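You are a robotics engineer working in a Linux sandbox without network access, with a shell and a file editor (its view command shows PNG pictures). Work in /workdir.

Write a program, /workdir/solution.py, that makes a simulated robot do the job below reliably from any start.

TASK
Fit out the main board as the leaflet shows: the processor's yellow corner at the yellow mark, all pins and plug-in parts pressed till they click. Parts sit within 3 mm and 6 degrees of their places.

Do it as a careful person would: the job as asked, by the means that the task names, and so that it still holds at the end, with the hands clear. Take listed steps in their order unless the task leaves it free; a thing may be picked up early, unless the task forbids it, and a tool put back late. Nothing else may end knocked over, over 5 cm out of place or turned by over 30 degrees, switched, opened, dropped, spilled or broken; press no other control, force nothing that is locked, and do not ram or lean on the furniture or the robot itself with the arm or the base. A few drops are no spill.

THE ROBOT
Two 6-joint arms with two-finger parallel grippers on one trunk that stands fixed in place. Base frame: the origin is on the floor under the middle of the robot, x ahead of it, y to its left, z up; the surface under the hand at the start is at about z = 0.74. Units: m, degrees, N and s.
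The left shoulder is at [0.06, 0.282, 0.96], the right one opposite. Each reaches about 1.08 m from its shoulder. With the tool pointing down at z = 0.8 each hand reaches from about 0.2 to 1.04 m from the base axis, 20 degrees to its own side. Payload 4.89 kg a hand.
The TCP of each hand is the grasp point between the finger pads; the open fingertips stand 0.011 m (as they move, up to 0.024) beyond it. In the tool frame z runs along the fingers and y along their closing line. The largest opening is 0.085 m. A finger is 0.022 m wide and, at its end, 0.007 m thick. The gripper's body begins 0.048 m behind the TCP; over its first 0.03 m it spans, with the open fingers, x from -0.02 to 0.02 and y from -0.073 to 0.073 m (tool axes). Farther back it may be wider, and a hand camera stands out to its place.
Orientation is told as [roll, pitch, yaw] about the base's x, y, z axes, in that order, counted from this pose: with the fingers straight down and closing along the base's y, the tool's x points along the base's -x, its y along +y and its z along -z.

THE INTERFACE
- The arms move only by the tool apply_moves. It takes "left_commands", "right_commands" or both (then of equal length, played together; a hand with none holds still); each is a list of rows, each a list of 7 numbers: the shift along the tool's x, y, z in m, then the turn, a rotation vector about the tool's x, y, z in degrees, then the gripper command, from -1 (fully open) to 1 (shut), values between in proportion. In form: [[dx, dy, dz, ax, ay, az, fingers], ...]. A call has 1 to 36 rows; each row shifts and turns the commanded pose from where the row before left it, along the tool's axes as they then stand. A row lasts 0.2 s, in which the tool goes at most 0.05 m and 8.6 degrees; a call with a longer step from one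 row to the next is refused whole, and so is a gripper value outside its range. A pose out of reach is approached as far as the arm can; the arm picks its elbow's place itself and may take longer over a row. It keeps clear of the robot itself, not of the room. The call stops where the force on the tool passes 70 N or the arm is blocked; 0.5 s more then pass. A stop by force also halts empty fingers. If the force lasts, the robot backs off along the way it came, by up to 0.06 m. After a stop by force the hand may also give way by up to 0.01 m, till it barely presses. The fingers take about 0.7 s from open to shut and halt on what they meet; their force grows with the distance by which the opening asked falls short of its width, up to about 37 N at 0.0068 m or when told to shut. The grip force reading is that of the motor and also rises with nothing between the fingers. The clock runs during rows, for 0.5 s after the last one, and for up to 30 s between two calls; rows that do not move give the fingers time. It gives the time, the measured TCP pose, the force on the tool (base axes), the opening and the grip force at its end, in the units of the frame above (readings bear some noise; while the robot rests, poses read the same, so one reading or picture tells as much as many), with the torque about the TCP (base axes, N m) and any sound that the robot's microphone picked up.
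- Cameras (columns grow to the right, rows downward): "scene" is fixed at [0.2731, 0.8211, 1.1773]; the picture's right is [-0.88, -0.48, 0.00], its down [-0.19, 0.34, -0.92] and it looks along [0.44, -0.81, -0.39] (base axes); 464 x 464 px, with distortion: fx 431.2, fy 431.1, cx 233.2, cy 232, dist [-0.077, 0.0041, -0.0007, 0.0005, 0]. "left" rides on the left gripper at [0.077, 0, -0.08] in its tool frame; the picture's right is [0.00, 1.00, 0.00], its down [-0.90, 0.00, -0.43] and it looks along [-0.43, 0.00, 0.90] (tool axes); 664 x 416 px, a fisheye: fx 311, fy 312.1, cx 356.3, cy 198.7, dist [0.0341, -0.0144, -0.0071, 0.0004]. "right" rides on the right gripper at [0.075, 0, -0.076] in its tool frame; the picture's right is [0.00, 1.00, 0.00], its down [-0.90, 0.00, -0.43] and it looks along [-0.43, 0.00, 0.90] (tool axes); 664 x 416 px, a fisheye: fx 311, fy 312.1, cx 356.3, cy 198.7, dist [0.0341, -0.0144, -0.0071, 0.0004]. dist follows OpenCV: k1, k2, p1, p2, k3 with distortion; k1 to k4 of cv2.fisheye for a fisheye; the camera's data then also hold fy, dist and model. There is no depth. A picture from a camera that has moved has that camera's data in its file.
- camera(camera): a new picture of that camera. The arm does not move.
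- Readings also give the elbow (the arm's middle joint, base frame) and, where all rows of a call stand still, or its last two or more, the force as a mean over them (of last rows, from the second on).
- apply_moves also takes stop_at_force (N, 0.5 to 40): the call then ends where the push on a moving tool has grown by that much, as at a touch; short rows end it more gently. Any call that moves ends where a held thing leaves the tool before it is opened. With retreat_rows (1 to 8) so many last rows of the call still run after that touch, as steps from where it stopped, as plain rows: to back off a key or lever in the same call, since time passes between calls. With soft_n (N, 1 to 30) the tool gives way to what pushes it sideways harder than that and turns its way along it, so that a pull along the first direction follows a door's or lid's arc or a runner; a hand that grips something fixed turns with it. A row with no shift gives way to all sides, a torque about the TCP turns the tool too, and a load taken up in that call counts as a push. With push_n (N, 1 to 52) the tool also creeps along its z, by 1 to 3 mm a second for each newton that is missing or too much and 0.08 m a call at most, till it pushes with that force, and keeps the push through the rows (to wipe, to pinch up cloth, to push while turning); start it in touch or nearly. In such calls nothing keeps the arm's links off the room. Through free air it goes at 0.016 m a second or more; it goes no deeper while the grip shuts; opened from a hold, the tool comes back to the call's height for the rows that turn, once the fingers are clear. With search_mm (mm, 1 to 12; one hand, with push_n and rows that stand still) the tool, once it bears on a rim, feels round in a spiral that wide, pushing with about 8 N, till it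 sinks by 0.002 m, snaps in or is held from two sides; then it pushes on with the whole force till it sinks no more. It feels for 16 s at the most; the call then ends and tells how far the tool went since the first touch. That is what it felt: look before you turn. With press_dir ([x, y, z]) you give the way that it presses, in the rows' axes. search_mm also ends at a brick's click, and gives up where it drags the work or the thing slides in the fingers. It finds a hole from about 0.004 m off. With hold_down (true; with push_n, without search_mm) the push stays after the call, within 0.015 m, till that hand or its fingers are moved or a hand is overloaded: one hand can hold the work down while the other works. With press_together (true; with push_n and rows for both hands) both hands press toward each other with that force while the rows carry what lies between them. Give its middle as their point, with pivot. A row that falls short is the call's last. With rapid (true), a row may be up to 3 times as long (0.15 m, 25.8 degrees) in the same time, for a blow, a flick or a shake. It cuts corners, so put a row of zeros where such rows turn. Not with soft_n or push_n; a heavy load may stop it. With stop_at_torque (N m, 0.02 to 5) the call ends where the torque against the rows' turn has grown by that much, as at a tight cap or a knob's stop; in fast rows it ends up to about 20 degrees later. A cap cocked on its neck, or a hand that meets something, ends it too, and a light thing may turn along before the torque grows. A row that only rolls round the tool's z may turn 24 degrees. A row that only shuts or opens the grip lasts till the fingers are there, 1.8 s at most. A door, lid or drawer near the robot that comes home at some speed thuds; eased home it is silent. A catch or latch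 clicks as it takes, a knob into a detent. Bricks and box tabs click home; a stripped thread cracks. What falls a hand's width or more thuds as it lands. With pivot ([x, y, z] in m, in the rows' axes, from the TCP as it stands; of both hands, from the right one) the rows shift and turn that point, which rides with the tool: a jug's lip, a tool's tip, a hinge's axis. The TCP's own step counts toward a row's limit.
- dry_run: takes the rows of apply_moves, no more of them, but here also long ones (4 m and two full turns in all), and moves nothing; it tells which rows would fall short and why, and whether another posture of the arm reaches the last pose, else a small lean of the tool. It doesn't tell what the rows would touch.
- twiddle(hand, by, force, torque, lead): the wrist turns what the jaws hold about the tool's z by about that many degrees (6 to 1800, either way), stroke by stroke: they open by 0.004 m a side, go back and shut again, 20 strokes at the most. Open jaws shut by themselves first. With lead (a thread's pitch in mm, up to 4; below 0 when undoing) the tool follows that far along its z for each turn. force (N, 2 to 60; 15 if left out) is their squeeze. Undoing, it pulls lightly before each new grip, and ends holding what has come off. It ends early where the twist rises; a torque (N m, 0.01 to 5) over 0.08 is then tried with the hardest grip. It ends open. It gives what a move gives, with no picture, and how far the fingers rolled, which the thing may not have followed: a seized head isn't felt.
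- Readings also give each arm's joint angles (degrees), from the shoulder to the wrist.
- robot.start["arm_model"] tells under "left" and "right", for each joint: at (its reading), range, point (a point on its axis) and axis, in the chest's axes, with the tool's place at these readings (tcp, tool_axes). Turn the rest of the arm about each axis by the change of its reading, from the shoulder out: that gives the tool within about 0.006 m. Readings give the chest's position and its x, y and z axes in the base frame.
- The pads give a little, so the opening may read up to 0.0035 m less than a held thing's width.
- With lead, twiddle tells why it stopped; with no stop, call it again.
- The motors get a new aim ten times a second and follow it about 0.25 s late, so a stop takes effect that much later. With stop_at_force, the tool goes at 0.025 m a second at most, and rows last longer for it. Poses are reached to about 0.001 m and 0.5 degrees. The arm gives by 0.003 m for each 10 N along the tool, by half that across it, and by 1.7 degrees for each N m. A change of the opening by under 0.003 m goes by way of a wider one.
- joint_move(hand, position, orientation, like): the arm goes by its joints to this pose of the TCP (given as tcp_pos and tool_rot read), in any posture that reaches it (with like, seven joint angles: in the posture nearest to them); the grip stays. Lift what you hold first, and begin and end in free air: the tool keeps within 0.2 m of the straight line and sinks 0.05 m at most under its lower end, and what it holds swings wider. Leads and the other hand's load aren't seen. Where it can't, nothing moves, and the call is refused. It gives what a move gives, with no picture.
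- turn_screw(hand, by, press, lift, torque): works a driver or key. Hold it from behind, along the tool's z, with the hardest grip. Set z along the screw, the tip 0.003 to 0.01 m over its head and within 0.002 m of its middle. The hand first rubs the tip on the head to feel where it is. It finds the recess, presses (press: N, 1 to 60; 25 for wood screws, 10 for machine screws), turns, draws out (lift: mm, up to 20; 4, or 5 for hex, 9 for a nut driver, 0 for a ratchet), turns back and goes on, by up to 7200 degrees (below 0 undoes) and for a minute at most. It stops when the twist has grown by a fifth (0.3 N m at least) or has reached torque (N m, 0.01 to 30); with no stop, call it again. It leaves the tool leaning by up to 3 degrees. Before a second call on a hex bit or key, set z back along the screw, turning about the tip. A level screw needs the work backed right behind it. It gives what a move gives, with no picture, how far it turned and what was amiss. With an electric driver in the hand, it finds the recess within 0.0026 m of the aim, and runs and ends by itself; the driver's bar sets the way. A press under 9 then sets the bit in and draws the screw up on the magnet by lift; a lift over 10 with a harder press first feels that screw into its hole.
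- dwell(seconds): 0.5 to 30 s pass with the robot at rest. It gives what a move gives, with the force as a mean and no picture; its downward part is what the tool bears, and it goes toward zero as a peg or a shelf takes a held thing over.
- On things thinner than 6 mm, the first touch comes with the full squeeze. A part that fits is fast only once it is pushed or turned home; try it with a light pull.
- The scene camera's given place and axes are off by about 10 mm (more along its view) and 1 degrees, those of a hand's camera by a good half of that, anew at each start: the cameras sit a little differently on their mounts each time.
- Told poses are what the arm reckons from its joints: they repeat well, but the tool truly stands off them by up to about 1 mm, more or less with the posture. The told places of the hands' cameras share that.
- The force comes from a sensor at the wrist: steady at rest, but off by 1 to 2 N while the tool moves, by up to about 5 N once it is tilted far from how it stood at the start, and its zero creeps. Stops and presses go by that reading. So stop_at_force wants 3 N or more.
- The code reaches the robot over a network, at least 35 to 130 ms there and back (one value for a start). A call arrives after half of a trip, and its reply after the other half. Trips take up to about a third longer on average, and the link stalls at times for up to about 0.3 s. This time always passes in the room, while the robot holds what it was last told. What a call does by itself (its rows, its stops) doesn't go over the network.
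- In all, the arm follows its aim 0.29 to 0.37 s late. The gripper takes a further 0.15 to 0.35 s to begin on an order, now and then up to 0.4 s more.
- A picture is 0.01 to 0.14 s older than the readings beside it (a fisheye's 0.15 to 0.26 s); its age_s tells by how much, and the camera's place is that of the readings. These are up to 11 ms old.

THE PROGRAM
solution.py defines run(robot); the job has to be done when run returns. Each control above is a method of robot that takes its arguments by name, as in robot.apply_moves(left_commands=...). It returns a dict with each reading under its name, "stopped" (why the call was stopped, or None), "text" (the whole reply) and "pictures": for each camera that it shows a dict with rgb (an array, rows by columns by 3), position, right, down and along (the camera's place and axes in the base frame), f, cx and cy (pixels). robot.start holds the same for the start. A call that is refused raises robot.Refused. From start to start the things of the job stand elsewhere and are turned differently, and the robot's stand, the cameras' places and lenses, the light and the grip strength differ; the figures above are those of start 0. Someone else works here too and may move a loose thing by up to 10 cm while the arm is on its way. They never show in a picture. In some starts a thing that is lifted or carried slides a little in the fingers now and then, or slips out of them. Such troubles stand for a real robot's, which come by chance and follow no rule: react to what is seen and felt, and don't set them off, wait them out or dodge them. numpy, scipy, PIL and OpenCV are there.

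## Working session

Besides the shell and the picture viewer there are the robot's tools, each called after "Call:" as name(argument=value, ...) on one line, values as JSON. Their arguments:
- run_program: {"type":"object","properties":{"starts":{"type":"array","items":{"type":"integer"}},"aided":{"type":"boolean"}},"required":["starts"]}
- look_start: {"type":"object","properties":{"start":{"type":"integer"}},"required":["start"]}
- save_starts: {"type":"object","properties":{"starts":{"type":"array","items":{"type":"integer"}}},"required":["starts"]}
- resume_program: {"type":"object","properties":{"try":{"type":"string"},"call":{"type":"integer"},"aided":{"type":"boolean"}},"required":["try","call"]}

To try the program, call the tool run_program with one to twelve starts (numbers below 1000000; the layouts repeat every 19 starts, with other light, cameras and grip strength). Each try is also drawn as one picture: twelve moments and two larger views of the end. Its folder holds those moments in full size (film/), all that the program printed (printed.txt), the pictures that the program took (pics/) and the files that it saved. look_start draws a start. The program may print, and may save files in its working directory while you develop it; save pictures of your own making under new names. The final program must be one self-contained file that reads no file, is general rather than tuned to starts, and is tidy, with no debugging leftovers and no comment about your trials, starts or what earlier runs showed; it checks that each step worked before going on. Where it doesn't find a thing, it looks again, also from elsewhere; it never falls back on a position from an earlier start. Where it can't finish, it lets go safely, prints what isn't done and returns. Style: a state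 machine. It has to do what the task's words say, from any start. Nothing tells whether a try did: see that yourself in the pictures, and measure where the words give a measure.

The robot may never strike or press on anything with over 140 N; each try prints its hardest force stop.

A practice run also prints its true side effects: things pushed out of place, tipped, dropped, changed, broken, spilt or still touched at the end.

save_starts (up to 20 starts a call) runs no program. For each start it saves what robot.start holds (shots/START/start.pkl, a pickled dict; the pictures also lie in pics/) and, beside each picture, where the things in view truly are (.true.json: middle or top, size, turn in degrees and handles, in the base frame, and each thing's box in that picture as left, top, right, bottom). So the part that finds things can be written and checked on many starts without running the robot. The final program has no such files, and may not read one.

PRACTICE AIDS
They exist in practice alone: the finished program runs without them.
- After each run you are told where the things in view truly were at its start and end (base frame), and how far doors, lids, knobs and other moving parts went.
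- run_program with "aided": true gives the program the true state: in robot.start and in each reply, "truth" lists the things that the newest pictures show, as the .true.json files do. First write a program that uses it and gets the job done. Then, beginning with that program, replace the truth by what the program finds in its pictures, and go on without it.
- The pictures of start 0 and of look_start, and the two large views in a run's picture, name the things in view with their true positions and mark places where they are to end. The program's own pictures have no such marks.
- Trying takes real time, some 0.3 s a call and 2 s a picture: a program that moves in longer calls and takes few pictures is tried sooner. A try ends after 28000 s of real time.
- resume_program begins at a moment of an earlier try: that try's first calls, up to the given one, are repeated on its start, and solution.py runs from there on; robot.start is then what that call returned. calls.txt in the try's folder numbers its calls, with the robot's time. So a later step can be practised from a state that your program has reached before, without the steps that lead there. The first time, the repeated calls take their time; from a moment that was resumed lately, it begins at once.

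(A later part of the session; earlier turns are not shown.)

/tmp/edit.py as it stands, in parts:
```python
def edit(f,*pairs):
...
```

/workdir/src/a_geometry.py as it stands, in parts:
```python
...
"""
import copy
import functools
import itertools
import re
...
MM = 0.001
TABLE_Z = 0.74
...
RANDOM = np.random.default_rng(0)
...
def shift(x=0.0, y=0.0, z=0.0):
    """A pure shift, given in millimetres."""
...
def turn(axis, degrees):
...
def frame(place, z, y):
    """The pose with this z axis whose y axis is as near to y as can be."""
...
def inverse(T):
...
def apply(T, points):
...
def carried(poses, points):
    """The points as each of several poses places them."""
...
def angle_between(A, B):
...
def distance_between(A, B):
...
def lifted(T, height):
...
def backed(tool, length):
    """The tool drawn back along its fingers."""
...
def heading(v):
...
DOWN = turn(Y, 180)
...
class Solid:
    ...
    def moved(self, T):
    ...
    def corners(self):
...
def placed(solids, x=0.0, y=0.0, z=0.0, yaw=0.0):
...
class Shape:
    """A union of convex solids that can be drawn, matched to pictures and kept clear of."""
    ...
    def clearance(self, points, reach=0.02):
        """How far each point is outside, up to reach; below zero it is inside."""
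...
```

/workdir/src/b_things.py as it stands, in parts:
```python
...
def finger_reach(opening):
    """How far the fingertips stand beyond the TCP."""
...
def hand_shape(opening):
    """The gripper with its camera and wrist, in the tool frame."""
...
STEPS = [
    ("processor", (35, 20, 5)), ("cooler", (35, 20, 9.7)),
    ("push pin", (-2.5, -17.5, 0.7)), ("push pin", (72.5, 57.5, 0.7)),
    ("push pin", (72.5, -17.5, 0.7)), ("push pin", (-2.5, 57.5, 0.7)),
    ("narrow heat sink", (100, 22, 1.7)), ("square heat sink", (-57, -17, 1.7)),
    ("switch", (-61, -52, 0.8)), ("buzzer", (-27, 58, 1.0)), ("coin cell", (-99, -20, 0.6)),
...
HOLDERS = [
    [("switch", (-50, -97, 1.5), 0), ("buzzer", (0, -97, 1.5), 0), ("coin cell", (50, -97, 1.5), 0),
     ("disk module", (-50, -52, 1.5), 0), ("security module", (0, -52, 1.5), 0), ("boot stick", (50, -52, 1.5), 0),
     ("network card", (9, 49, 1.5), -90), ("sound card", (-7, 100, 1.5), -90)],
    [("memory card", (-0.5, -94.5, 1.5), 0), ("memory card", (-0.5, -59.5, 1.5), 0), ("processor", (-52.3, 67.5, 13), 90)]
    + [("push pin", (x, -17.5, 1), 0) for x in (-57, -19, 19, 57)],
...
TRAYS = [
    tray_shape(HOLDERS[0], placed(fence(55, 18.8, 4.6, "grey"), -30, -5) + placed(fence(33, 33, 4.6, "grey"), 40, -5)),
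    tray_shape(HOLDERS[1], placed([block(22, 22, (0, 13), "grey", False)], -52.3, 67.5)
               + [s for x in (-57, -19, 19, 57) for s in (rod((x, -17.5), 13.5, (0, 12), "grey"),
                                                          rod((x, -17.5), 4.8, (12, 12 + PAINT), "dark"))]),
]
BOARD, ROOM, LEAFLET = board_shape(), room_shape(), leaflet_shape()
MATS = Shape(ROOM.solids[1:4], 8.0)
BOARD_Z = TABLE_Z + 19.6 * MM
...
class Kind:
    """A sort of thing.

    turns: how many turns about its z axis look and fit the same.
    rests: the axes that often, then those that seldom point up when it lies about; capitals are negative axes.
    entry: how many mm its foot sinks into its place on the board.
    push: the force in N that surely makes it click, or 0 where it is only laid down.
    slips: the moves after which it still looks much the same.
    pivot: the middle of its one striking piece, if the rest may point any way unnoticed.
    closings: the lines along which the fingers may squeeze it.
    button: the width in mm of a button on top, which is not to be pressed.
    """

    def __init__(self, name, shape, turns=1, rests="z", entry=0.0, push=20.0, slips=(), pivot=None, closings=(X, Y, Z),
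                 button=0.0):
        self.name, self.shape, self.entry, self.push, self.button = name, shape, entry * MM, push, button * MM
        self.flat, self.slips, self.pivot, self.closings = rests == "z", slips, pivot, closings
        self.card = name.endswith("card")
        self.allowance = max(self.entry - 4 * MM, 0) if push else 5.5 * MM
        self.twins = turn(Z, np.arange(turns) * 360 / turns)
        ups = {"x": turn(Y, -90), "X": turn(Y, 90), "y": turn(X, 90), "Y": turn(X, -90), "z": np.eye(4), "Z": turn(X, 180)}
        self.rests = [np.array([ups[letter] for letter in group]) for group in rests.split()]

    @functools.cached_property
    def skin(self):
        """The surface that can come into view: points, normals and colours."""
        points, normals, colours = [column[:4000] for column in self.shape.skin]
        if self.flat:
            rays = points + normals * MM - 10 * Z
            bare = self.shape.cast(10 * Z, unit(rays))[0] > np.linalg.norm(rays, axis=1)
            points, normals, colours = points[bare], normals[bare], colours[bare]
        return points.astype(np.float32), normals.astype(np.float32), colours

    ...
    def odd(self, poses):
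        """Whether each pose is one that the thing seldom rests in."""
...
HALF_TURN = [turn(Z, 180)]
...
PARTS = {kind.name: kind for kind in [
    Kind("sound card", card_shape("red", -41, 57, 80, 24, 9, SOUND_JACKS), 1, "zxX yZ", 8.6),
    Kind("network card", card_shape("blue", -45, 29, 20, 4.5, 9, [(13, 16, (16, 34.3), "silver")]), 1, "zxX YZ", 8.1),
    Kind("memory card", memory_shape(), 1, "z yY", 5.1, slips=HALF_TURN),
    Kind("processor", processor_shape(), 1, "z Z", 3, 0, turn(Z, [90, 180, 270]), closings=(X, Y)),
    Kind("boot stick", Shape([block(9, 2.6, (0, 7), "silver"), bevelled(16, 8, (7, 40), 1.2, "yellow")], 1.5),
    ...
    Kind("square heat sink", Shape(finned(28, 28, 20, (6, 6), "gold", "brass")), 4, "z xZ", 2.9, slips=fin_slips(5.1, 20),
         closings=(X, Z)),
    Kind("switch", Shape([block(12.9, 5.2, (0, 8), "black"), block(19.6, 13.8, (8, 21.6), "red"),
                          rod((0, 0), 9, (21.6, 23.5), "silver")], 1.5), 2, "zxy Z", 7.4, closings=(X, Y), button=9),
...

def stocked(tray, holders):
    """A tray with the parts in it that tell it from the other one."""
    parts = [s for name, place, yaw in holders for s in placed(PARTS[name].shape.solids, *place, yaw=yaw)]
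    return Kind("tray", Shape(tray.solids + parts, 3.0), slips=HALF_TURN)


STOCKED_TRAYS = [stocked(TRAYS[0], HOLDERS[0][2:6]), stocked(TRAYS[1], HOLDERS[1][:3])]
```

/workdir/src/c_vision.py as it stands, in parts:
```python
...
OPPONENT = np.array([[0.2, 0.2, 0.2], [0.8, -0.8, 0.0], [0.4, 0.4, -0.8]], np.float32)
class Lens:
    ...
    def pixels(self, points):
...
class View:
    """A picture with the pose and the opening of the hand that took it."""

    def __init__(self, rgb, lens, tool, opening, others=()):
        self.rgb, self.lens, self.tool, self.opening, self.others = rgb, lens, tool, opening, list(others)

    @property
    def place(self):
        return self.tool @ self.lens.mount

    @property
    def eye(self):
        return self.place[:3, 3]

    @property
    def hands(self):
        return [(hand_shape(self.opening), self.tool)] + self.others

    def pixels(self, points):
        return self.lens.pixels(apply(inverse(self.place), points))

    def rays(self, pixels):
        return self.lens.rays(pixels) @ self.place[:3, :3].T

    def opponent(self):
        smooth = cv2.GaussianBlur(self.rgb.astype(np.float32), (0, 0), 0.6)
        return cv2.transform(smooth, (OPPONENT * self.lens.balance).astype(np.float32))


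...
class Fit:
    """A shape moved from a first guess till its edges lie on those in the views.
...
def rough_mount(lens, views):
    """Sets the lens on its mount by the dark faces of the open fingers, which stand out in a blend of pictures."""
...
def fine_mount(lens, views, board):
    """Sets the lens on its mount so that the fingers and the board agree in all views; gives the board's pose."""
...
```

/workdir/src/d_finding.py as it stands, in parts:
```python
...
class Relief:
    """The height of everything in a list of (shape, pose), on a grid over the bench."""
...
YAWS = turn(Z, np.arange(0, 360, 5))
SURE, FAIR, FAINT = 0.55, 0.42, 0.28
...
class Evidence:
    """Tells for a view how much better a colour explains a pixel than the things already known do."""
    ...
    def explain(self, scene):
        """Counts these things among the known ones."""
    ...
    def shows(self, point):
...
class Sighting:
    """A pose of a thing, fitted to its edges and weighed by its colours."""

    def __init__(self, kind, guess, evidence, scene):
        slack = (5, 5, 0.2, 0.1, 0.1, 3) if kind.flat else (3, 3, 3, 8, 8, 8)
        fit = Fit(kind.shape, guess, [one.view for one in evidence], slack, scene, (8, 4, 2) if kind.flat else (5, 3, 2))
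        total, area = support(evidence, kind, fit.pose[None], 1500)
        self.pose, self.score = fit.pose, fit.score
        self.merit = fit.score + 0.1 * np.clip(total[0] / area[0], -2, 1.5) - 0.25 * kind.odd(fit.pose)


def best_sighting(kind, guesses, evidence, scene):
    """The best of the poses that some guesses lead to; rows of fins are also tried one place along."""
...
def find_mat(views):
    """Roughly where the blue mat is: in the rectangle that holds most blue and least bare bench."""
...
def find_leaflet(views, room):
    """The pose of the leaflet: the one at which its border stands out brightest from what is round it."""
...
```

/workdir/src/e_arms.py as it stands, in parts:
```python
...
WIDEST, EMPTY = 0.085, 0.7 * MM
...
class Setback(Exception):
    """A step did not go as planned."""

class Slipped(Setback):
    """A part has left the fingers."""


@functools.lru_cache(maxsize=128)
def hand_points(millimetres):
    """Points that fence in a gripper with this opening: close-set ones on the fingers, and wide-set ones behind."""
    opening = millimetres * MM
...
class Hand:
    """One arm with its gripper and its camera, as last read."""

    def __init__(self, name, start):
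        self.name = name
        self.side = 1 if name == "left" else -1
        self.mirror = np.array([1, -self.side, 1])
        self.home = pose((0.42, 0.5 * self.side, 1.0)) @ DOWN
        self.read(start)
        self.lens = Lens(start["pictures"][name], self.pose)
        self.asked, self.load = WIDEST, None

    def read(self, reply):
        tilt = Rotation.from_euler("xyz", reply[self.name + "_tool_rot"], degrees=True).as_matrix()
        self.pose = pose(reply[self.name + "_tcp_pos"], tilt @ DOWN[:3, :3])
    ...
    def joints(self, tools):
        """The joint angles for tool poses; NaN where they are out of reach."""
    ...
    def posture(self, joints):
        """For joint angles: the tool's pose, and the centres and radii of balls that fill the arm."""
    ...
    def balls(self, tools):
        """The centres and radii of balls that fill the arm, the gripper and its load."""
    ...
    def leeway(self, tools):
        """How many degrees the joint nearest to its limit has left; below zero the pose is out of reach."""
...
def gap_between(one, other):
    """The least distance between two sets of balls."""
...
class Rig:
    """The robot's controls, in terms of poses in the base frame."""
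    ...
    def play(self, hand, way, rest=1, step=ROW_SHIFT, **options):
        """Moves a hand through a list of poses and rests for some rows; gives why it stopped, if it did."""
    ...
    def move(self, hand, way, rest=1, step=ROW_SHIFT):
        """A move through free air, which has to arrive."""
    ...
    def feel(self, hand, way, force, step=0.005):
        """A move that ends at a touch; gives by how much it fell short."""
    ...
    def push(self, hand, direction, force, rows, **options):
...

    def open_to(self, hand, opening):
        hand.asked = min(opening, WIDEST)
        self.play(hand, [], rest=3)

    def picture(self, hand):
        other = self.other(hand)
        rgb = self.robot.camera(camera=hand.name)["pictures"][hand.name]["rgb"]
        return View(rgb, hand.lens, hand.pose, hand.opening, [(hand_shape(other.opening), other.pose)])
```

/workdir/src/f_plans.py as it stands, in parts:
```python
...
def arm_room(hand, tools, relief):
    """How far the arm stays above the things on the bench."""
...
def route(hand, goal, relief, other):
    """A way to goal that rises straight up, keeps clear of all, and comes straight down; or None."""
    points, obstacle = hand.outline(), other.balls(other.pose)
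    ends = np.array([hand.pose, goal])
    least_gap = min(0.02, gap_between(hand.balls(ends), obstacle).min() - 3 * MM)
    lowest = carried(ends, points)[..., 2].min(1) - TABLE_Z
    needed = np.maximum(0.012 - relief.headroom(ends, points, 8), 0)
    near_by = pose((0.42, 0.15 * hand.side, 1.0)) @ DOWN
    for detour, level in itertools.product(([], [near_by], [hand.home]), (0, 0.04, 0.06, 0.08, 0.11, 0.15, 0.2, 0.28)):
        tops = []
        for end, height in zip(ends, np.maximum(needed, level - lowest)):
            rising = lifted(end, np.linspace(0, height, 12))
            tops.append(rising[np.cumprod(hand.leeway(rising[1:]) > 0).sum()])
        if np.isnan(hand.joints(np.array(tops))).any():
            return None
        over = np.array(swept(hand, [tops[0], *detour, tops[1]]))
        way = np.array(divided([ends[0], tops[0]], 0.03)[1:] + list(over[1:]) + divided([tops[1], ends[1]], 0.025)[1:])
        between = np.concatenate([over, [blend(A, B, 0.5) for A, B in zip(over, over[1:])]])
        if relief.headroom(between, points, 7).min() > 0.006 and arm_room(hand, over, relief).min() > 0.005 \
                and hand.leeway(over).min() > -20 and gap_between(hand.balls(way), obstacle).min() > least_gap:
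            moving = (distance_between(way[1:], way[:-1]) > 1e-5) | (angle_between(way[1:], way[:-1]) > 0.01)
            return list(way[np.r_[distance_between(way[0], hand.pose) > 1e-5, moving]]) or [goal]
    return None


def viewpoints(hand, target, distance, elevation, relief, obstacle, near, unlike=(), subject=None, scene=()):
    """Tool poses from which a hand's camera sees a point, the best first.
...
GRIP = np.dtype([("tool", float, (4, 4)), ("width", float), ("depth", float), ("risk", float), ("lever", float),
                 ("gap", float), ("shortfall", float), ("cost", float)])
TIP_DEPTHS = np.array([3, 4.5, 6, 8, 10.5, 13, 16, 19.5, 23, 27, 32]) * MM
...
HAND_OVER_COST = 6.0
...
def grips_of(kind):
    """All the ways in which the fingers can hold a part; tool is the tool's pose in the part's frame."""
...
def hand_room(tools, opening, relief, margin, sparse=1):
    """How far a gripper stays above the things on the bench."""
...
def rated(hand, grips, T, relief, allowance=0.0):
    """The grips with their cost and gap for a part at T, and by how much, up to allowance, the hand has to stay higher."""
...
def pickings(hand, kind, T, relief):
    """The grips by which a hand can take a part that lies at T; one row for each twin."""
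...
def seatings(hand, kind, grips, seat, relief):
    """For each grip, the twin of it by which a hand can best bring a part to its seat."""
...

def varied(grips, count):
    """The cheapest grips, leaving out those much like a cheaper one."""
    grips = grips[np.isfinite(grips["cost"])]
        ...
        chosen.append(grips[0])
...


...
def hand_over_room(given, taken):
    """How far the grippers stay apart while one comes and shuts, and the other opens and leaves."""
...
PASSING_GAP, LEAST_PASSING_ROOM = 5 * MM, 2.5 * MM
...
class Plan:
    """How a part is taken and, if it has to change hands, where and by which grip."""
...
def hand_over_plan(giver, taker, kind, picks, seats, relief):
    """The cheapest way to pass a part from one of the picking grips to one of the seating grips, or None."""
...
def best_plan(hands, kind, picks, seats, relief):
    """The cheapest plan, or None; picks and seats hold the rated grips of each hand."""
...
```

```bash
cd /workdir && cat runs/012_start1/out.txt runs/012_start18/out.txt | cut -c1-230; grep -n balance src/*.py
```

```text
===== processor score 0.60 [ 0.3 -1.1 -0.3] 0.8
grasp None [ 0.4 -0.2 -0.1 -0.   0.1  0.1] [ 0.5  0.1  0.3 -0.   0.1  0.1]
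hover op 37.6 board 0.55 [-0.7 -0.8 -0.6] part 0.55 [0.1 0.  0.4] 0.3
 off 0 0 [ 0.4  0.1 11.3] -> [ 0.6  0.1 10.3] [-0.1  0.1  0.7] stopped in row 4 (right hand): the force on the tool changed by as much as was a []
    {'push_n': 5, 'soft_n': 1} [ 0.8  0.  10.1] [-2.  -0.8  6.7] 23.2 None [] []
  board moved [-0.4 -0.1  0.2] after 0.64 [35.  20.2  5. ] []
===== cooler score 0.40 [-0.2  0.9 -0.8] 5.1
grasp None [ 0.5  0.4 -4.2  0.1 -0.2 -0. ] [ 0.4  0.3 -4.3  0.  -0.2 -0. ]
hover op 49.9 board 0.61 [ 0.1 -0.2 -0.5] part 0.30 [-0.3 -0.1 -0.2] 0.7
 off 0 0 [-0.2 -0.4 18.1] -> [-0.3 -0.5 10.2] [0.3 0.3 1.5] stopped in row 9 (right hand): the force on the tool changed by as much as was a []
    {'push_n': 5, 'soft_n': 1} [-0.3 -0.4 10. ] [-0.5 -0.2  6.4] 57.6 None [] []
  board moved [-0.   0.1  0.3] after 0.31 [35.4 19.8 10.1] []
===== push pin score 0.57 [-0.3 -1.1 -0.1] 0.0
grasp None [-0.4  0.  -2.1  0.   0.1  0.1] [ 0.   0.2 -1.6  0.   0.1  0.1]
hover op 12.8 board 0.56 [ 0.1 -0.1 -0.4] part 0.48 [-0.2 -0.1 -0.1] 0.2
 off 0 0 [ 0.4  0.4 16.1] -> [-0.4  0.1  8.3] [ 0.4 -0.1 -0.2] stopped in row 11 (right hand): the force on the tool changed by as much as was  []
    {'push_n': 14, 'soft_n': 2} [-0.2 -0.1  5.7] [-2.1  0.4 14.4] 86.5 None [] []
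  out [] 12.8
 off 1.3 -1.3 [ 1.1 -1.  16.3] -> [ 1.1 -0.9 16.2] [ 0.5 -0.6  0. ] stopped in row 4 (right hand): the force on the tool changed by as much as was a []
    {'push_n': 13, 'search_mm': 3} [-0.4  0.1  5.8] [-0.3  0.   0.4] 98.0 stopped in row 3 (right hand): it sank and bears again, or is held from two sides; the commanded pose is now the measured one [] ['the right tool went since
  board moved [-0.2 -0.1 -0. ] after 0.38 [ -2.5 -16.9   3.5] []
===== square heat sink score 0.61 [ 0.2 -0.1  0.2] 0.4
grasp None [-0.5 -0.4  0.4 -0.2  0.1  0. ] [-0.7 -0.5 -0.3 -0.2  0.1  0. ]
hover op 28.0 board 0.51 [-0.5  0.9 -0.1] part 0.53 [-0.2  0.2  0.6] 0.6
 off 0 0 [0.6 0.2 7.7] -> [ 0.  -0.2  1.8] [ 0.8 -0.1 -3.1] stopped in row 7 (left hand): the force on the tool changed by as much as was as ['heard: snap']
  out ['heard: popclock'] 28.0
 off 1.3 -1.3 [ 1.7 -1.   8.1] -> [ 1.6 -1.   6. ] [ 0.1 -0.5  1.2] stopped in row 4 (left hand): the force on the tool changed by as much as was as []
    {'push_n': 13, 'search_mm': 3} [-0.6 -0.3  1.9] [-0.6  0.1  1.2] 138.3 stopped in row 3 (left hand): it sank and bears again, or is held from two sides; the commanded pose is now the measured one ['heard: snap'] ['the left too
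  board moved [-0.4 -0.3  0.1] after 0.63 [-57.  -17.5   1.8] []
===== coin cell score 0.53 [ 0.4  0.1 -0. ] 0.1
grasp None [ 0.4 -0.1 -0.   0.  -0.1  0. ] [ 0.5 -0.2 -0.   0.  -0.1  0. ]
hover op 3.2 board 0.57 [-1.6  0.4  0.1] part 0.27 [-0.7 -0.1 -0.5] 0.0
 off 0 0 [ 0.2 -0.  13.7] -> [-0.2  0.1  3.9] [-0.   0.5 -0.5] stopped in row 11 (left hand): the force on the tool changed by as much as was a []
    {'push_n': 14, 'soft_n': 2} [-0.4 -0.1  1. ] [-0.8  2.2 14.5] 167.6 None ['heard: snap'] []
  out ['heard: popclock'] 3.2
 off 1.3 -1.3 [ 1.6 -1.6 13.2] -> [ 0.9 -0.5  6.3] [0.5 1.  0.2] stopped in row 9 (left hand): the force on the tool changed by as much as was as []
    {'push_n': 13, 'search_mm': 3} [ 0.8 -0.1  0.7] [-0.3  0.5  2.7] 183.2 stopped in row 3 (left hand): it sank and bears again, or is held from two sides; the commanded pose is now the measured one ['heard: snap'] ['the left too
  board moved [-0.1 -0.5 -0.1] after 0.59 [-99.1 -20.1   0.4] []
===== disk module score 0.60 [ 0.4 -0.7 -0.1] 0.2
grasp None [ 0.2 -0.1 -0.6 -0.1  0.   0.1] [ 0.4 -0.2  0.  -0.1  0.   0.1]
hover op 6.4 board 0.57 [-1.7 -0.1  0.5] part 0.62 [-0.2 -0.2 -0.1] 0.4
 off 0 0 [-0.1 -0.2 10.2] -> [ 0.1 -0.3  0.9] [ 0.4  0.3 -2.3] stopped in row 10 (left hand): the force on the tool changed by as much as was a ['heard: snap']
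  out ['heard: popclock'] 6.4
 off 1.3 -1.3 [ 0.8 -1.3 10.5] -> [ 0.5 -0.9  0.8] [-0.5  1.  -1.8] stopped in row 10 (left hand): the force on the tool changed by as much as was a ['heard: snap']
    {'push_n': 13, 'search_mm': 3} [ 0.4 -0.6  0.8] [1.  0.5 0.8] 223.3 stopped in row 3 (left hand): it sank and bears again, or is held from two sides; the commanded pose is now the measured one [] ['the left tool went since the
  board moved [-1.1 -0.7 -0.2] after 0.59 [-96.6 -79.    0.7] []
===== boot stick score 0.60 [ 0.7 -0.4 -0.1] 0.8
grasp None [-0.6  0.2  1.  -0.1 -0.3 -0.2] [-0.2  0.2  0.9 -0.1 -0.3 -0.2]
hover op 8.0 board 0.55 [-2.6 -0.6 -0.1] part 0.40 [ 0.4 -0.1  0.7] 0.2
 off 0 0 [-0.4 -0.1 10.9] -> [-1.  -0.4  6.9] [ 0.4  0.4 -1. ] stopped in row 6 (left hand): the force on the tool changed by as much as was as []
    {'push_n': 14, 'soft_n': 2} [-0.6  0.2  1.2] [-1.1  1.9 14.4] 250.6 None ['heard: snap'] []
  out ['heard: popclock'] 8.0
 off 1.3 -1.3 [ 1.3 -1.6 10.7] -> [ 0.8 -0.8  7.1] [ 0.4 -0.1 -0.7] stopped in row 6 (left hand): the force on the tool changed by as much as was as []
    {'push_n': 13, 'search_mm': 3} [ 0.7 -0.7  1.1] [ 0.2 -0.4  1.2] 266.2 stopped in row 3 (left hand): it sank and bears again, or is held from two sides; the commanded pose is now the measured one ['heard: snap'] ['the left too
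  board moved [-0.6 -0.4  0. ] after 0.64 [-98.9 -47.1   0.7] []
===== security module score 0.59 [ 0.1 -0.4 -0.1] 0.1
grasp None [-0.8  0.2 -0.1  0.1 -0.2  0. ] [-0.2 -0.   0.   0.1 -0.2  0. ]
hover op 6.4 board 0.47 [-2.6 -1.5 -0.1] part 0.36 [-0.6 -0.1 -0.2] 0.4
 off 0 0 [ 0.   0.7 10.5] -> [-0.4  0.1  5.1] [-1.1 -1.  -1.1] stopped in row 7 (left hand): the force on the tool changed by as much as was as []
    {'push_n': 14, 'soft_n': 2} [-0.5 -0.2  1.6] [-0.3  1.  14.2] 293.9 None ['heard: snap'] []
  out ['heard: popclock'] 6.4
 off 1.3 -1.3 [ 1.4 -1.  10. ] -> [ 1.3 -0.8  7.2] [-0.1  0.1  1. ] stopped in row 6 (left hand): the force on the tool changed by as much as was as []
    {'push_n': 13, 'search_mm': 3} [-0.6 -0.4  1.6] [0.7 0.3 0.7] 304.3 stopped in row 3 (left hand): it sank and bears again, or is held from two sides; the commanded pose is now the measured one ['heard: snap'] ['the left tool w
  board moved [-0.4  0.   0.4] after 0.55 [-59.2 -79.1   0.7] []
===== memory card score 0.54 [-0.5 -0.8  0. ] 0.7
grasp None [ 0.2 -0.2 -0.7 -0.3  0.  -0. ] [ 0.3 -0.2 -0.  -0.3  0.  -0. ]
hover op 3.5 board 0.37 [-1.8 -2.5 -0.4] part 0.49 [ 0.2  0.3 -0.2] 0.5
 off 0 0 [ 0.1 -0.4  9.2] -> [0.1 0.2 6.2] [-1.1  0.4 -0.2] stopped in row 6 (right hand): the force on the tool changed by as much as was a []
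    {'push_n': 14, 'soft_n': 2} [-1.2 -0.   2. ] [-1.6 -1.2 14.9] 335.0 None ['heard: snap'] []
  out ['heard: popclock'] 3.5
 off 1.3 -1.3 [ 1.8 -0.9  8.9] -> [ 1.5 -0.8  6.5] [ 0.3 -0.7  1.5] stopped in row 6 (right hand): the force on the tool changed by as much as was a []
    {'push_n': 13, 'search_mm': 3} [-0.8 -1.9  2. ] [0.9 0.2 0.6] 346.6 stopped in row 3 (right hand): it sank and bears again, or is held from two sides; the commanded pose is now the measured one ['heard: snap'] ['the right tool
  board moved [-2.3 -0.1 -0.1] after 0.57 [ 35.1 -49.9   1.5] []
===== narrow heat sink score 0.59 [-0.5 -1.8  0. ] 0.1
grasp None [-0.3 -0.8 -0.3 -0.1 -0.  -0. ] [-0.1 -0.6 -0.4 -0.1 -0.  -0. ]
hover op 13.9 board 0.65 [ 0.9 -0.1  0.3] part 0.58 [-0.1 -0.  -0.2] 0.2
 off 0 0 [ 0.1 -0.3  8. ] -> [0.  0.8 1.7] [-0.1  1.5 -3.5] stopped in row 6 (left hand): the force on the tool changed by as much as was as ['heard: snap']
  out ['heard: popclock'] 13.9
 off 1.3 -1.3 [ 1.5 -1.4  7.7] -> [ 1.3 -1.5  5.6] [-0.1 -0.   1. ] stopped in row 5 (left hand): the force on the tool changed by as much as was as []
    {'push_n': 13, 'search_mm': 3} [-0.1  1.5  1.8] [ 1.  -0.4  1.4] 33.9 stopped in row 3 (left hand): it sank and bears again, or is held from two sides; the commanded pose is now the measured one ['heard: snap'] ['the left tool
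  board moved [-1.2  0.1  0.2] after 0.61 [100.   21.6   2.1] []
===== switch score 0.65 [ 0.6 -0.9 -0.2] 0.0
grasp None [-0.   0.2 -0.8  0.2  0.  -0.3] [-0.3  0.3  0.2  0.2  0.  -0.3]
hover op 13.9 board 0.58 [-0.2  1.1  0.7] part 0.42 [-0.3  0.1  0.6] 0.6
 off 0 0 [ 0.5 -0.1 11.8] -> [-0.2 -0.   1.1] [-0.1  1.  -1.1] stopped in row 11 (left hand): the force on the tool changed by as much as was a ['heard: snap']
  out ['heard: popclock'] 13.9
 off 1.3 -1.3 [ 1.6 -1.7 11.1] -> [ 1.5 -1.7  7.9] [-0.3 -0.2  0.5] stopped in row 6 (left hand): the force on the tool changed by as much as was as []
    {'push_n': 13, 'search_mm': 3} [-0.3  0.2  1.1] [ 0.  -0.4  2.2] 72.5 stopped in row 3 (left hand): it sank and bears again, or is held from two sides; the commanded pose is now the measured one ['heard: snap'] ['the left tool
  board moved [-0.   0.   0.1] after 0.64 [-60.9 -52.    1.1] []
===== buzzer score 0.58 [-0.7  3.8  0. ] 0.0
grasp None [ 0.1  0.  -0.3  0.1 -0.1 -0. ] [ 0.6 -0.1  0.   0.1 -0.1 -0. ]
hover op 13.9 board 0.53 [-0.6  0.7  0.5] part 0.40 [-0.1 -0.3  0.1] 0.3
 off 0 0 [ 0.2 -0.3 10.9] -> [0.  0.  1.8] [-0.2 -0.3 -2.6] stopped in row 11 (left hand): the force on the tool changed by as much as was a ['heard: snap']
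  out ['heard: popclock'] 13.9
 off 1.3 -1.3 [ 1.  -1.2 11.7] -> [ 0.5 -0.2  6.5] [-0.7  2.5 -0.7] stopped in row 7 (left hand): the force on the tool changed by as much as was as []
    {'push_n': 13, 'search_mm': 3} [0.3 0.  1.7] [-1.4  0.   0.4] 108.2 stopped in row 3 (left hand): it sank and bears again, or is held from two sides; the commanded pose is now the measured one ['heard: snap'] ['the left tool w
  board moved [0.  0.2 0. ] after 0.51 [-27.   58.    1.5] []
===== memory card score 0.46 [0.2 1.  0.1] 0.3
grasp None [-0.2  0.4 -0.1  0.1  0.2  0.2] [-0.1  0.2  0.2  0.1  0.2  0.2]
hover op 3.6 board 0.52 [-0.5  0.2  0.6] part 0.45 [ 0.3 -0.  -0.7] 0.3
 off 0 0 [-0.6  0.2  8.6] -> [-1.1  0.   4.4] [-1.2 -0.2 -0. ] stopped in row 7 (right hand): the force on the tool changed by as much as was a []
    {'push_n': 14, 'soft_n': 2} [-1.4 -0.1  1.4] [-1.4  0.3 12.5] 139.4 None ['heard: snap'] []
  out ['heard: popclock'] 3.6
 off 1.3 -1.3 [ 2.1 -1.1  8.5] -> [ 2.2 -0.9  5.7] [-0.3  0.2  0.7] stopped in row 6 (right hand): the force on the tool changed by as much as was a []
    {'push_n': 13, 'search_mm': 3} [-1.3 -0.7  1.2] [-0.7 -0.7  1.1] 151.2 stopped in row 3 (right hand): it sank and bears again, or is held from two sides; the commanded pose is now the measured one ['heard: snap'] ['the right t
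  board moved [-1.  -0.2 -0.2] after 0.53 [ 34.9 -50.    1.1] []
===== network card score 0.48 [ 0.8 -1.   0.1] 1.3
grasp None [ 0.6  0.5 -0.2  0.1  0.2  0. ] [ 0.9  0.1 -0.9  0.1  0.2  0. ]
hover op 1.7 board 0.54 [-0.7 -0.6  0.7] part 0.54 [-0.4  0.1 -0.2] 0.3
 off 0 0 [-0.6  0.2 12.4] -> [-0.2 -0.7  8. ] [-0.2 -0.9  1.3] stopped in row 6 (left hand): the force on the tool changed by as much as was as []
    {'push_n': 14, 'soft_n': 2} [-0.4 -1.   1.8] [ 0.5  0.1 11.5] 182.8 None ['heard: snap'] []
  out ['heard: popclock'] 1.7
 off 1.3 -1.3 [ 0.8 -1.2 11.5] -> [-0.6 -1.7  1.6] [-3.   0.1  0. ] stopped in row 12 (left hand): the force on the tool changed by as much as was a ['heard: snap']
    {'push_n': 13, 'search_mm': 3} [-2.9 -5.2  0.6] [-0.9 -0.4  1.4] 206.9 stopped in row 3 (left hand): it sank and bears again, or is held from two sides; the commanded pose is now the measured one [] ['the left tool went since 
  board moved [-2.8  3.1  0.1] after 0.43 [-64.4  65.5   0.7] []
src/c_vision.py:18:        self.balance = np.ones(3)
src/c_vision.py:75:        return cv2.transform(smooth, (OPPONENT * self.lens.balance).astype(np.float32))
src/d_finding.py:109:        self.gain = self.balance(rgb[1::self.STRIDE, 1::self.STRIDE][known], COLOURS[self.colour[known]])
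src/d_finding.py:115:    def balance(seen, expected):
```

```bash
cd /workdir && cat > /tmp/e.py <<'E'
exec(open('/workdir/dev/edit.py').read())
edit('src/a_geometry.py','import copy\n','import copy\nimport enum\n')
edit('src/c_vision.py','        self.balance = np.ones(3)\n','','(OPPONENT * self.lens.balance).astype(np.float32)','OPPONENT',
'''    @property
    def hands(self):
''','''    @property
    def hands(self):
        """The grippers and their loads, as a list of (shape, pose)."""
''')
edit('src/b_things.py',
'''    button: the width''','''    inside: how many mm above its seat its foot is past all rims, if that is not just under the entry.
    button: the width''',
'''                 button=0.0):
''','''                 inside=None, button=0.0):
''',
'''        self.card = name''','''        self.inside = (inside or entry - 1.8) * MM
        self.card = name''',
'closings=(X, Z)),\n    Kind("coin','closings=(X, Z), inside=6.2),\n    Kind("coin',
'turn(Z, [90, 180, 270]), closings=(X, Y))','turn(Z, [90, 180, 270]), closings=(X, Y), inside=6.5)',
'''def stocked(tray, holders):
    """A tray with the parts in it that tell it from the other one."""
    parts = [s for name, place, yaw in holders for s in placed(PARTS[name].shape.solids, *place, yaw=yaw)]
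    return Kind("tray", Shape(tray.solids + parts, 3.0), slips=HALF_TURN)


STOCKED_TRAYS = [stocked(TRAYS[0], HOLDERS[0][2:6]), stocked(TRAYS[1], HOLDERS[1][:3])]
''','''def stocked(carrier, load):
    """The board or a tray as it looks with a list of (shape, pose) on it."""
    return Kind("carrier", Shape(carrier.solids + [s.moved(T) for shape, T in load for s in shape.solids], 3.0), slips=HALF_TURN)


# The parts that tell the two trays apart at first sight.
TRAY_MARKS = [[(PARTS[name].shape, shift(*place) @ turn(Z, yaw)) for name, place, yaw in holders]
              for holders in (HOLDERS[0][2:6], HOLDERS[1][:3])]
''')
edit('src/d_finding.py',
'''    def __init__(self, kind, guess, evidence, scene):
        slack = (5, 5, 0.2, 0.1, 0.1, 3) if kind.flat else (3, 3, 3, 8, 8, 8)
''','''    def __init__(self, kind, guess, evidence, scene, slack=None):
        slack = slack or ((5, 5, 0.2, 0.1, 0.1, 3) if kind.flat else (3, 3, 3, 8, 8, 8))
''')
edit('src/e_arms.py',
'''class Slipped(Setback):
    """A part has left the fingers."""
''','''class Slipped(Setback):
    """A part has left the fingers."""


class Displaced(Setback):
    """The board is no longer where it was."""
''',
'''    """One arm with its gripper and its camera, as last read."""
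''','''    """One arm with its gripper and its camera, as last read.

    asked is the opening that it was told, load the thing that it holds,
    and exit the pose to which it has to draw back before it goes elsewhere.
    """
''',
'self.asked, self.load = WIDEST, None','self.asked, self.load, self.exit = WIDEST, None, None',
'''    def open_to(self, hand, opening):
''','''    def ease(self, hand, goal):
        """A short move that always takes up the play in the joints from the same side."""
        before = hand.posture(hand.joints(lifted(goal, 5 * MM)) + (0.15, 0, 0, 0, 0.3, 0.3))[0]
        self.move(hand, [before, before, goal], rest=2, step=0.008)

    def withdraw(self, hand):
        if hand.exit is not None:
            goal, hand.exit = hand.exit, None
            self.play(hand, [goal], rest=2, step=0.008)

    def open_to(self, hand, opening):
''',
'''        return View(rgb, hand.lens, hand.pose, hand.opening, [(hand_shape(other.opening), other.pose)])
''','''        loads = [(one.load.shape, one.load.pose) for one in self.hands if one.load]
        return View(rgb, hand.lens, hand.pose, hand.opening, [(hand_shape(other.opening), other.pose), *loads])
''')
edit('src/f_plans.py',
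'''    for detour, level in itertools.product(([], [near_by], [hand.home]), (0, 0.04, 0.06, 0.08, 0.11, 0.15, 0.2, 0.28)):
''','''    levels = [0, 0.04] * int(np.linalg.norm((ends[0] - ends[1])[:2, 3]) < 0.03) + [0.06, 0.08, 0.11, 0.15, 0.2, 0.28]
    for detour, level in itertools.product(([], [near_by], [hand.home]), levels):
''',
'@functools.cache\ndef grips_of','@functools.lru_cache(maxsize=2)\ndef grips_of',
'''def varied(grips, count):''','''def pressing(kind):
    """The ways to set the closed fingertips on top of a part; they stay off a button."""
    size = np.ptp(kind.shape.corners, axis=0)
    along, opening = X if size[0] >= size[1] else Y, kind.button + 3 * MM if kind.button else 0.0
    x, y, z = apply(inverse(frame(np.zeros(3), Z, along)), kind.shape.cloud).T
    top = z[(np.abs(x) < 8 * MM) & (np.abs(np.abs(y) - opening / 2 - 3 * MM) < 3.2 * MM)].max()
    return np.array([(frame((top + finger_reach(opening)) * Z, -Z, side * along), opening, 0.01, 0, 0, 0, 0, 0)
                     for side in (-1, 1)], GRIP)


def putting_down(hand, kind, grip, rested, relief):
    """The pose in which a held part can be put down on a free spot, best as it had rested before, and the rated grip."""
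    spots = np.mgrid[0.42:0.85:0.01, -0.3:0.3:0.01, TABLE_Z:1].reshape(3, -1).T
    cost = np.linalg.norm(spots[:, :2] - (0.52, 0.1 * hand.side), axis=1)
    for beyond in (0.01, 0.03, 0.06):
        cost += relief.height(spots, int((kind.shape.radius + beyond) / relief.CELL)) > TABLE_Z + MM
    rests = np.concatenate([rested[None]] + [(group[:, None] @ kind.twins).reshape(-1, 4, 4) for group in kind.rests])
    poses = YAWS[::4, None] @ rests
    poses[..., :3, 3] = spots[cost.argmin()] - poses[..., :3, :3] @ kind.shape.middle
    poses[..., 2, 3] += TABLE_Z - carried(poses, kind.shape.tips)[..., 2].min(-1)
    grips = np.full(poses.shape[:2], grip)
    grips["tool"] = poses @ grip["tool"]
    grips = rated(hand, grips, np.eye(4), relief, 0.012)
    cost = grips["cost"] + angle_between(grips["tool"], hand.pose) / 60 + 4 * (np.arange(len(rests)) > 0) + 4 * kind.odd(poses)
    if not np.isfinite(cost.min()):
        raise Setback(f"the {kind.name} cannot be put down as it is held")
    best = np.unravel_index(cost.argmin(), cost.shape)
    return poses[best], grips[best]


def varied(grips, count):''')
E
python3 /tmp/e.py
cat > src/g_bench.py <<'E'


# ---------------------------------------------------------------- the bench as it is known

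class Thing:
    """Something with a pose; it may ride on a base, which is another thing or a hand."""

    def __init__(self, shape, T, kind=None):
        self.shape, self.kind = shape, kind
        self.put(T)

    def put(self, T, base=None):
        self.base, self.local = base, inverse(base.pose) @ T if base else T

    @property
    def pose(self):
        return self.base.pose @ self.local if self.base else self.local

    @property
    def middle(self):
        return apply(self.pose, self.shape.middle)


def levelled(T, height, about):
    """T set level at a height, so that the point about stays where it is as seen from above."""
    level = pose(height * Z) @ turn(Z, heading(T[:3, 0]))
    level[:2, 3] = (about - apply(level @ inverse(T), about))[:2]
    return level


def misplacement(kind, T, seat):
    """How far a part at T is beside its seat and above it at the worst corner of its foot, and its tilt in degrees."""
    off = inverse(seat) @ T
    foot = kind.shape.corners[kind.shape.corners[:, 2] < MM]
    moves = apply(off, foot) - foot
    return np.hypot(moves[:, 0], moves[:, 1]).max(), moves[:, 2].max(), np.degrees(np.arccos(min(off[2, 2], 1)))


class Bench:
    """What is known to stand on the bench, and how pictures bring it up to date."""

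    def __init__(self, mat):
        self.room = Thing(ROOM, mat)
        self.leaflets = [Thing(LEAFLET, mat @ shift(115, y)) for y in (-80, 80)]
        self.board, self.trays, self.parts = None, [None, None], []
        self.fitted = {}

    def scene(self, *without):
        things = [self.room, *self.leaflets, self.board, *self.trays, *self.parts]
        return [(thing.shape, thing.pose) for thing in things
                if thing and thing not in without and not isinstance(thing.base, Hand)]

    def relief(self, *without):
        return Relief(self.scene(*without))

    def seat(self, step):
        return self.board.pose @ shift(*step[1])

    def loose(self, kind):
        return [part for part in self.parts
                if part.kind is kind and part not in self.fitted.values() and not isinstance(part.base, Hand)]

    def holders(self, kind):
        """Each (tray, pose) in which a part of this kind is kept."""
        return [(tray, tray.pose @ shift(*place) @ turn(Z, yaw)) for tray, holders in zip(self.trays, HOLDERS) if tray
                for name, place, yaw in holders if name == kind.name]

    def set_loose(self, part, T):
        """Notes where a loose part is; one that stands in its holder rides on the tray."""
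        trays = [tray for tray, holder in self.holders(part.kind) if distance_between(T, holder) < 3 * MM and T[2, 2] > 0.99]
        part.put(T, *trays[:1])

    def add(self, kind, T):
        self.parts.append(Thing(kind.shape, T, kind))
        self.set_loose(self.parts[-1], T)
        return self.parts[-1]

    def find_room(self, views):
        self.room.put(Fit(MATS, self.room.pose, views, (20, 20, 0.1, 0.05, 0.05, 2), reaches=(25, 10, 4, 2)).pose)
        self.leaflets = [Thing(LEAFLET, find_leaflet(sorted(views, key=lambda view: -view.eye[0])[:4], self.room.pose))]

    def find_carrier(self, known, shape, marks, evidence, scene):
        """Finds the board or a tray and counts it among the known things; gives None if it was never seen."""
        load = [part for part in self.parts if known and part.base is known]
        kind = stocked(shape, [(part.shape, part.local) for part in load] if known else marks)
        for _ in range(3):
            found = search(kind, evidence, scene, self.room.pose[:2, 3], (0.3, 0.4), [known.pose] if known else [])
            if found and found.merit > FAINT:
                known = known or Thing(shape, found.pose)
                known.put(levelled(found.pose, TABLE_Z - shape.corners[:, 2].min(), found.pose[:3, 3]))
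                break
        for thing in [known, *load] if known else []:
            scene.append((thing.shape, thing.pose))
            for one in evidence if thing is known or thing in self.fitted.values() else []:
                one.explain(scene[-1:])
        return known

    def find_board(self, views):
        """Gives the evidence of the views with the board accounted for."""
        scene = [(thing.shape, thing.pose) for thing in (self.room, *self.leaflets)]
        evidence = [Evidence(view, scene) for view in views]
        self.board = self.find_carrier(self.board, BOARD, [], evidence, scene)
        if self.board is None:
            raise Setback("the board is not to be seen")
        return evidence

    def take_stock(self, views, wanted):
        """Finds the board, the trays and the wanted loose parts, each named as often as it is wanted."""
        evidence = self.find_board(views)
        before = {kind: self.loose(kind) for kind in PARTS.values()}
        for index in (1, 0):
            scene = self.scene(self.trays[index], *itertools.chain(*before.values()))
            self.trays[index] = self.find_carrier(self.trays[index], TRAYS[index], TRAY_MARKS[index], evidence, scene)
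        self.parts = [part for part in self.parts if part not in before[part.kind]]
        for kind in PARTS.values():
            expected = [part.pose for part in before[kind]] + [T for _, T in self.holders(kind)]
            for _ in range(wanted.count(kind.name)):
                free = [T for T in expected if all(distance_between(T, part.pose) > 5 * MM for part in self.loose(kind))]
                found = search(kind, evidence, self.scene(), self.room.pose[:2, 3] - (0.08, 0), (0.34, 0.52), free)
                if found and found.merit > FAINT:
                    self.add(kind, found.pose)
                    for one in evidence:
                        one.explain([(kind.shape, found.pose)])

    def refit_carriers(self, views, near):
        """Follows the small shifts of the board and the trays near a point."""
        for thing in filter(None, (self.board, *self.trays)):
            if thing.shape.clearance(apply(inverse(thing.pose), near[None]), 0.1)[0] < 0.07:
                fit = Fit(thing.shape, thing.pose, views, (3, 3, 0.5, 0.1, 0.1, 1.5), self.scene(thing), (10, 5, 2), near)
                if fit.score > FAINT:
                    thing.put(levelled(fit.pose, thing.pose[2, 3], near))

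    def sight(self, part, views):
        """Measures a loose part in close views; tells whether it is there."""
        self.refit_carriers(views, part.middle)
        kind, scene = part.kind, self.scene(part)
        evidence = [Evidence(view, scene) for view in views]
        if part.base:
            holder = min((T for _, T in self.holders(kind)), key=lambda T: distance_between(T, part.pose))
            kept = [Sighting(kind, T, evidence, scene, (0.6, 0.6, 0.4, 1.5, 1.5, 1.5))
                    for T in (holder, *(holder @ slip for slip in kind.slips))]
            best = max(kept, key=lambda s: s.merit + 0.04 * (s is kept[0]))
            if best.merit > FAINT and distance_between(best.pose, holder) < 2 * MM:
                part.put(best.pose, part.base)
                return True
        best = best_sighting(kind, [part.pose], evidence, scene)
        if best.merit < FAIR + 0.05:
            best = max(filter(None, (best, search(kind, evidence, scene, part.middle[:2], (0.03, 0.03)))),
                       key=lambda s: s.merit)
        if best.merit > FAINT:
            self.set_loose(part, best.pose)
        return best.merit > FAINT

    def seek(self, kind, views, centre):
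        """Looks for a part that is not known yet round a point; gives it or None."""
        self.refit_carriers(views, centre)
        scene = self.scene()
        found = search(kind, [Evidence(view, scene) for view in views], scene, centre[:2], (0.13, 0.13))
        return self.add(kind, found.pose) if found and found.merit > FAIR - 0.05 else None

    def anchor(self, views, about):
        """Moves the board to where the first view shows it, and gives the views corrected so that they agree with it."""
        anchored = []
        for view in views:
            fit = Fit(BOARD, self.board.pose, [view], (3, 3, 1.5, 0.4, 0.4, 0.8), self.scene(self.board), (12, 6, 3, 2), about)
            if fit.score > FAINT:
                if not anchored:
                    self.board.put(levelled(fit.pose, BOARD_Z, about))
                anchored.append(copy.copy(view))
                anchored[-1].tool = self.board.pose @ inverse(fit.pose) @ view.tool
        if not anchored:
            raise Displaced("the board is not where it was")
        return anchored

    def measure_load(self, hand, views):
        """Measures how a part sits in the fingers; tells whether it could be made out."""
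        part, scene = hand.load, self.scene()
        pads = hand.pose @ pose((finger_reach(hand.opening) - 6 * MM) * Z)

        def fitted(guess, shape=part.shape, reaches=(7, 4, 2)):
            return Fit(shape, guess, views, (3, 1, 3, 2.5, 6, 3), scene, reaches, pads[:3, 3], pads[:3, :3])

        best = plain = fitted(part.pose)
        guesses = [plain.pose @ slip for slip in part.kind.slips]
        if plain.score < SURE - 0.05:
            slides = [*turn(Y, [-28, -12, 12, 28]), shift(x=-5), shift(x=5), shift(z=-5), shift(z=5), shift(z=10)]
            guesses += [pads @ slide @ inverse(pads) @ part.pose for slide in slides]
        for guess in guesses:
            best = max(best, fitted(guess), key=lambda fit: fit.score + 0.04 * (fit is plain))
        if best.score > 0.2:
            part.put(best.pose, hand)
        return best.score > 0.2

    def measure_fitted(self, part, seat, views):
        """The best fit of a part on or a little above its seat."""
        heights = np.arange(0, part.kind.inside + MM, 2.5 * MM)
        fits = [Fit(part.shape, lifted(seat, height), views, (1, 1, 1.5, 2.5, 2.5, 2), self.scene(part), (5, 3, 2), seat[:3, 3])
                for height in heights]
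        return max(fits, key=lambda fit: fit.score + 0.02 * (fit is fits[0]))


# ---------------------------------------------------------------- moving about the bench

def aimed(hand, eye, pitch, yaw=0.0):
    """The tool pose that brings a hand's camera to eye."""
    tool = turn(Z, yaw) @ turn(Y, pitch) @ DOWN
    return pose(eye - apply(tool, hand.lens.mount[:3, 3])) @ tool


class Pilot:
    """Brings the hands where they are needed without touching anything."""

    def __init__(self, rig, bench):
        self.rig, self.bench = rig, bench

    def reach(self, hand, goal, beside=False):
        """Goes to a pose if there is a way; the other hand makes room unless it has to stay beside."""
        other, relief = self.rig.other(hand), self.bench.relief()
        self.rig.withdraw(hand)
        crowded = not beside and gap_between(hand.balls(goal), other.balls(other.pose)) < 0.04
        way = None if crowded else route(hand, goal, relief, other)
        if way is None and not beside and self.reach(other, other.home, beside=True):
            way = route(hand, goal, relief, other)
        if way is not None:
            self.rig.move(hand, way, rest=2)
        return way is not None

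    def travel(self, hand, goal, beside=False):
        if not self.reach(hand, goal, beside):
            raise Setback(f"the {hand.name} hand has no free way")

    def spread(self, hand, opening):
        """Sets the fingers of an empty hand, high enough above all things."""
        opening = min(opening, WIDEST)
        if abs(opening - hand.asked) > 0.4 * MM:
            self.rig.withdraw(hand)
            relief = self.bench.relief()
            room = min(hand_room(hand.pose[None], between, relief, 3)[0] for between in np.linspace(hand.opening, opening, 3))
            if room < 3 * MM:
                self.rig.move(hand, [lifted(hand.pose, 6 * MM - room)])
            self.rig.open_to(hand, opening)

    def picture_from(self, hand, tools, beside=False):
        """A picture from the first of these poses that can be reached, or None."""
        relief = self.bench.relief()
        free = (tool for tool in tools if hand.leeway(tool) > 3 and arm_room(hand, tool, relief) > 0.015
                and hand_room(tool[None], hand.opening, relief, 6)[0] > 0.01)
        for tool in itertools.islice(free, 6):
            if self.reach(hand, tool, beside):
                return self.rig.picture(hand)
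        return None

    def look(self, hand, target, distance, elevation, unlike=(), part=None, beside=False):
        """A picture of a point, from another side than the views in unlike, with the part in plain sight."""
        other, scene, subject = self.rig.other(hand), self.bench.scene(part), None
        self.rig.withdraw(hand)
        if beside:
            scene.append((hand_shape(other.opening), other.pose))
        if part:
            points, normals = apply(part.pose, part.kind.skin[0][:600]), part.kind.skin[1][:600] @ part.pose[:3, :3].T
            nearest = np.argsort(np.linalg.norm(points - target, axis=1))[:240:2]
            subject = points[nearest], normals[nearest]
        obstacle = other.balls(other.pose if beside else other.home)
        for farther in (1, 1.3):
            tools = viewpoints(hand, target, distance * farther, elevation, self.bench.relief(), obstacle, hand.pose,
                               [view.eye for view in unlike], subject, scene)
            view = self.picture_from(hand, tools, beside)
            if view:
                return view
        raise Setback(f"the {hand.name} camera has no free view")

    def survey(self, jitter):
        """Pictures of the whole work area from above."""
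        views, rows = [], (-0.31, -0.18, -0.05, 0.09)
        for hand in self.rig.hands:
            if not hand.load:
                self.spread(hand, WIDEST)
            for x, y in [(x, 0.09) for x in rows] + [(x, 0.28) for x in rows[::-1]]:
                eye = apply(self.bench.room.pose, (x, y * hand.side, 0.27)) + RANDOM.uniform(-jitter, jitter, 3) * (1, 1, 0)
                inward = X if x < -0.1 else -X
                views.append(self.picture_from(hand, [aimed(hand, eye + inward * k * 0.02, pitch)
                                                      for k in range(6) for pitch in (15, 0)]))
        return [view for view in views if view]

    def board_views(self, hand):
        """Close pictures of the board with the hand turned and opened in different ways."""
        views = []
        for yaw, opening in ((70, WIDEST), (-20, 0.05), (-110, 0.02)):
            self.spread(hand, opening)
            yaws = [hand.side * yaw * share for share in (1, 0.8, 0.6, 0.3)]
            middle = self.bench.board.pose[:3, 3] + 0.18 * Z
            views.append(self.picture_from(hand, [aimed(hand, middle - apply(turn(Z, a), 0.05 * X), 5, a) for a in yaws]))
        return [view for view in views if view]
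E
cat > src/h_job.py <<'E'


# ---------------------------------------------------------------- the job

State = enum.Enum("State", "CALIBRATE SURVEY CHOOSE SEARCH LOOK APPROACH PICK CARRY HAND_OVER SET_DOWN ALIGN SEAT "
                           "RELEASE VERIFY PRESS REVIEW RECOVER GIVE_UP FINISH DONE")
MOST_SETBACKS, MOST_STATES = 14, 150
SET_DOWN_COST = 22.0
HOVER = 0.012


class Task:
    """One step of the leaflet, and how far it has got."""

    def __init__(self, step):
        self.step, self.kind = step, PARTS[step[0]]
        self.part = self.hand = self.plan = self.grip = self.rested = self.seats = self.last_seen = None
        self.views, self.spoilt = [], []
        self.states = self.setbacks = self.rounds = self.presses = self.releases = 0


class Job:
    """The state machine: each state is the method of the same name, which gives the next state."""

    def __init__(self, robot):
        self.rig = Rig(robot)
        self.bench = self.pilot = self.setback = None
        self.task = Task(STEPS[0])
        self.calibrated, self.surveys, self.reviews = False, 0, 0

    def run(self):
        state = State.CALIBRATE
        while state is not State.DONE:
            self.task.states += 1
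            try:
                if self.task.states == MOST_STATES:
                    state = State.GIVE_UP
                state = getattr(self, state.name.lower())()
            except Setback as setback:
                self.setback, state = setback, State.RECOVER

    @property
    def undone(self):
        return [step for step in STEPS if not self.bench or step not in self.bench.fitted]

    @property
    def target(self):
        return self.bench.seat(self.task.step)

    # -------------------------------------------------------------- finding things

    def calibrate(self):
        """Finds the work area and the board, and learns how the cameras sit on the hands."""
        rig, overview = self.rig, []
        for hand in rig.hands:
            rig.move(hand, [aimed(hand, np.array([0.45, 0.27 * hand.side, 1.17]), 5)], rest=2)
            overview.append(rig.picture(hand))
        self.bench = Bench(find_mat(overview))
        self.pilot = Pilot(rig, self.bench)
        views = self.pilot.survey(0.03 * bool(self.task.setbacks))
        own = {hand: [view for view in views if view.lens is hand.lens] for hand in rig.hands}
        for hand in rig.hands:
            if len(own[hand]) < 4:
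                raise Setback("the work area is out of reach")
            rough_mount(hand.lens, own[hand])
        self.bench.find_room(views)
        self.bench.find_board(views)
        for hand in rig.hands:
            board = fine_mount(hand.lens, own[hand] + self.pilot.board_views(hand), self.bench.board.pose)
            self.bench.board.put(levelled(board, BOARD_Z, board[:3, 3]))
        self.bench.find_room(views)
        self.bench.take_stock(views, [name for name, _ in self.undone])
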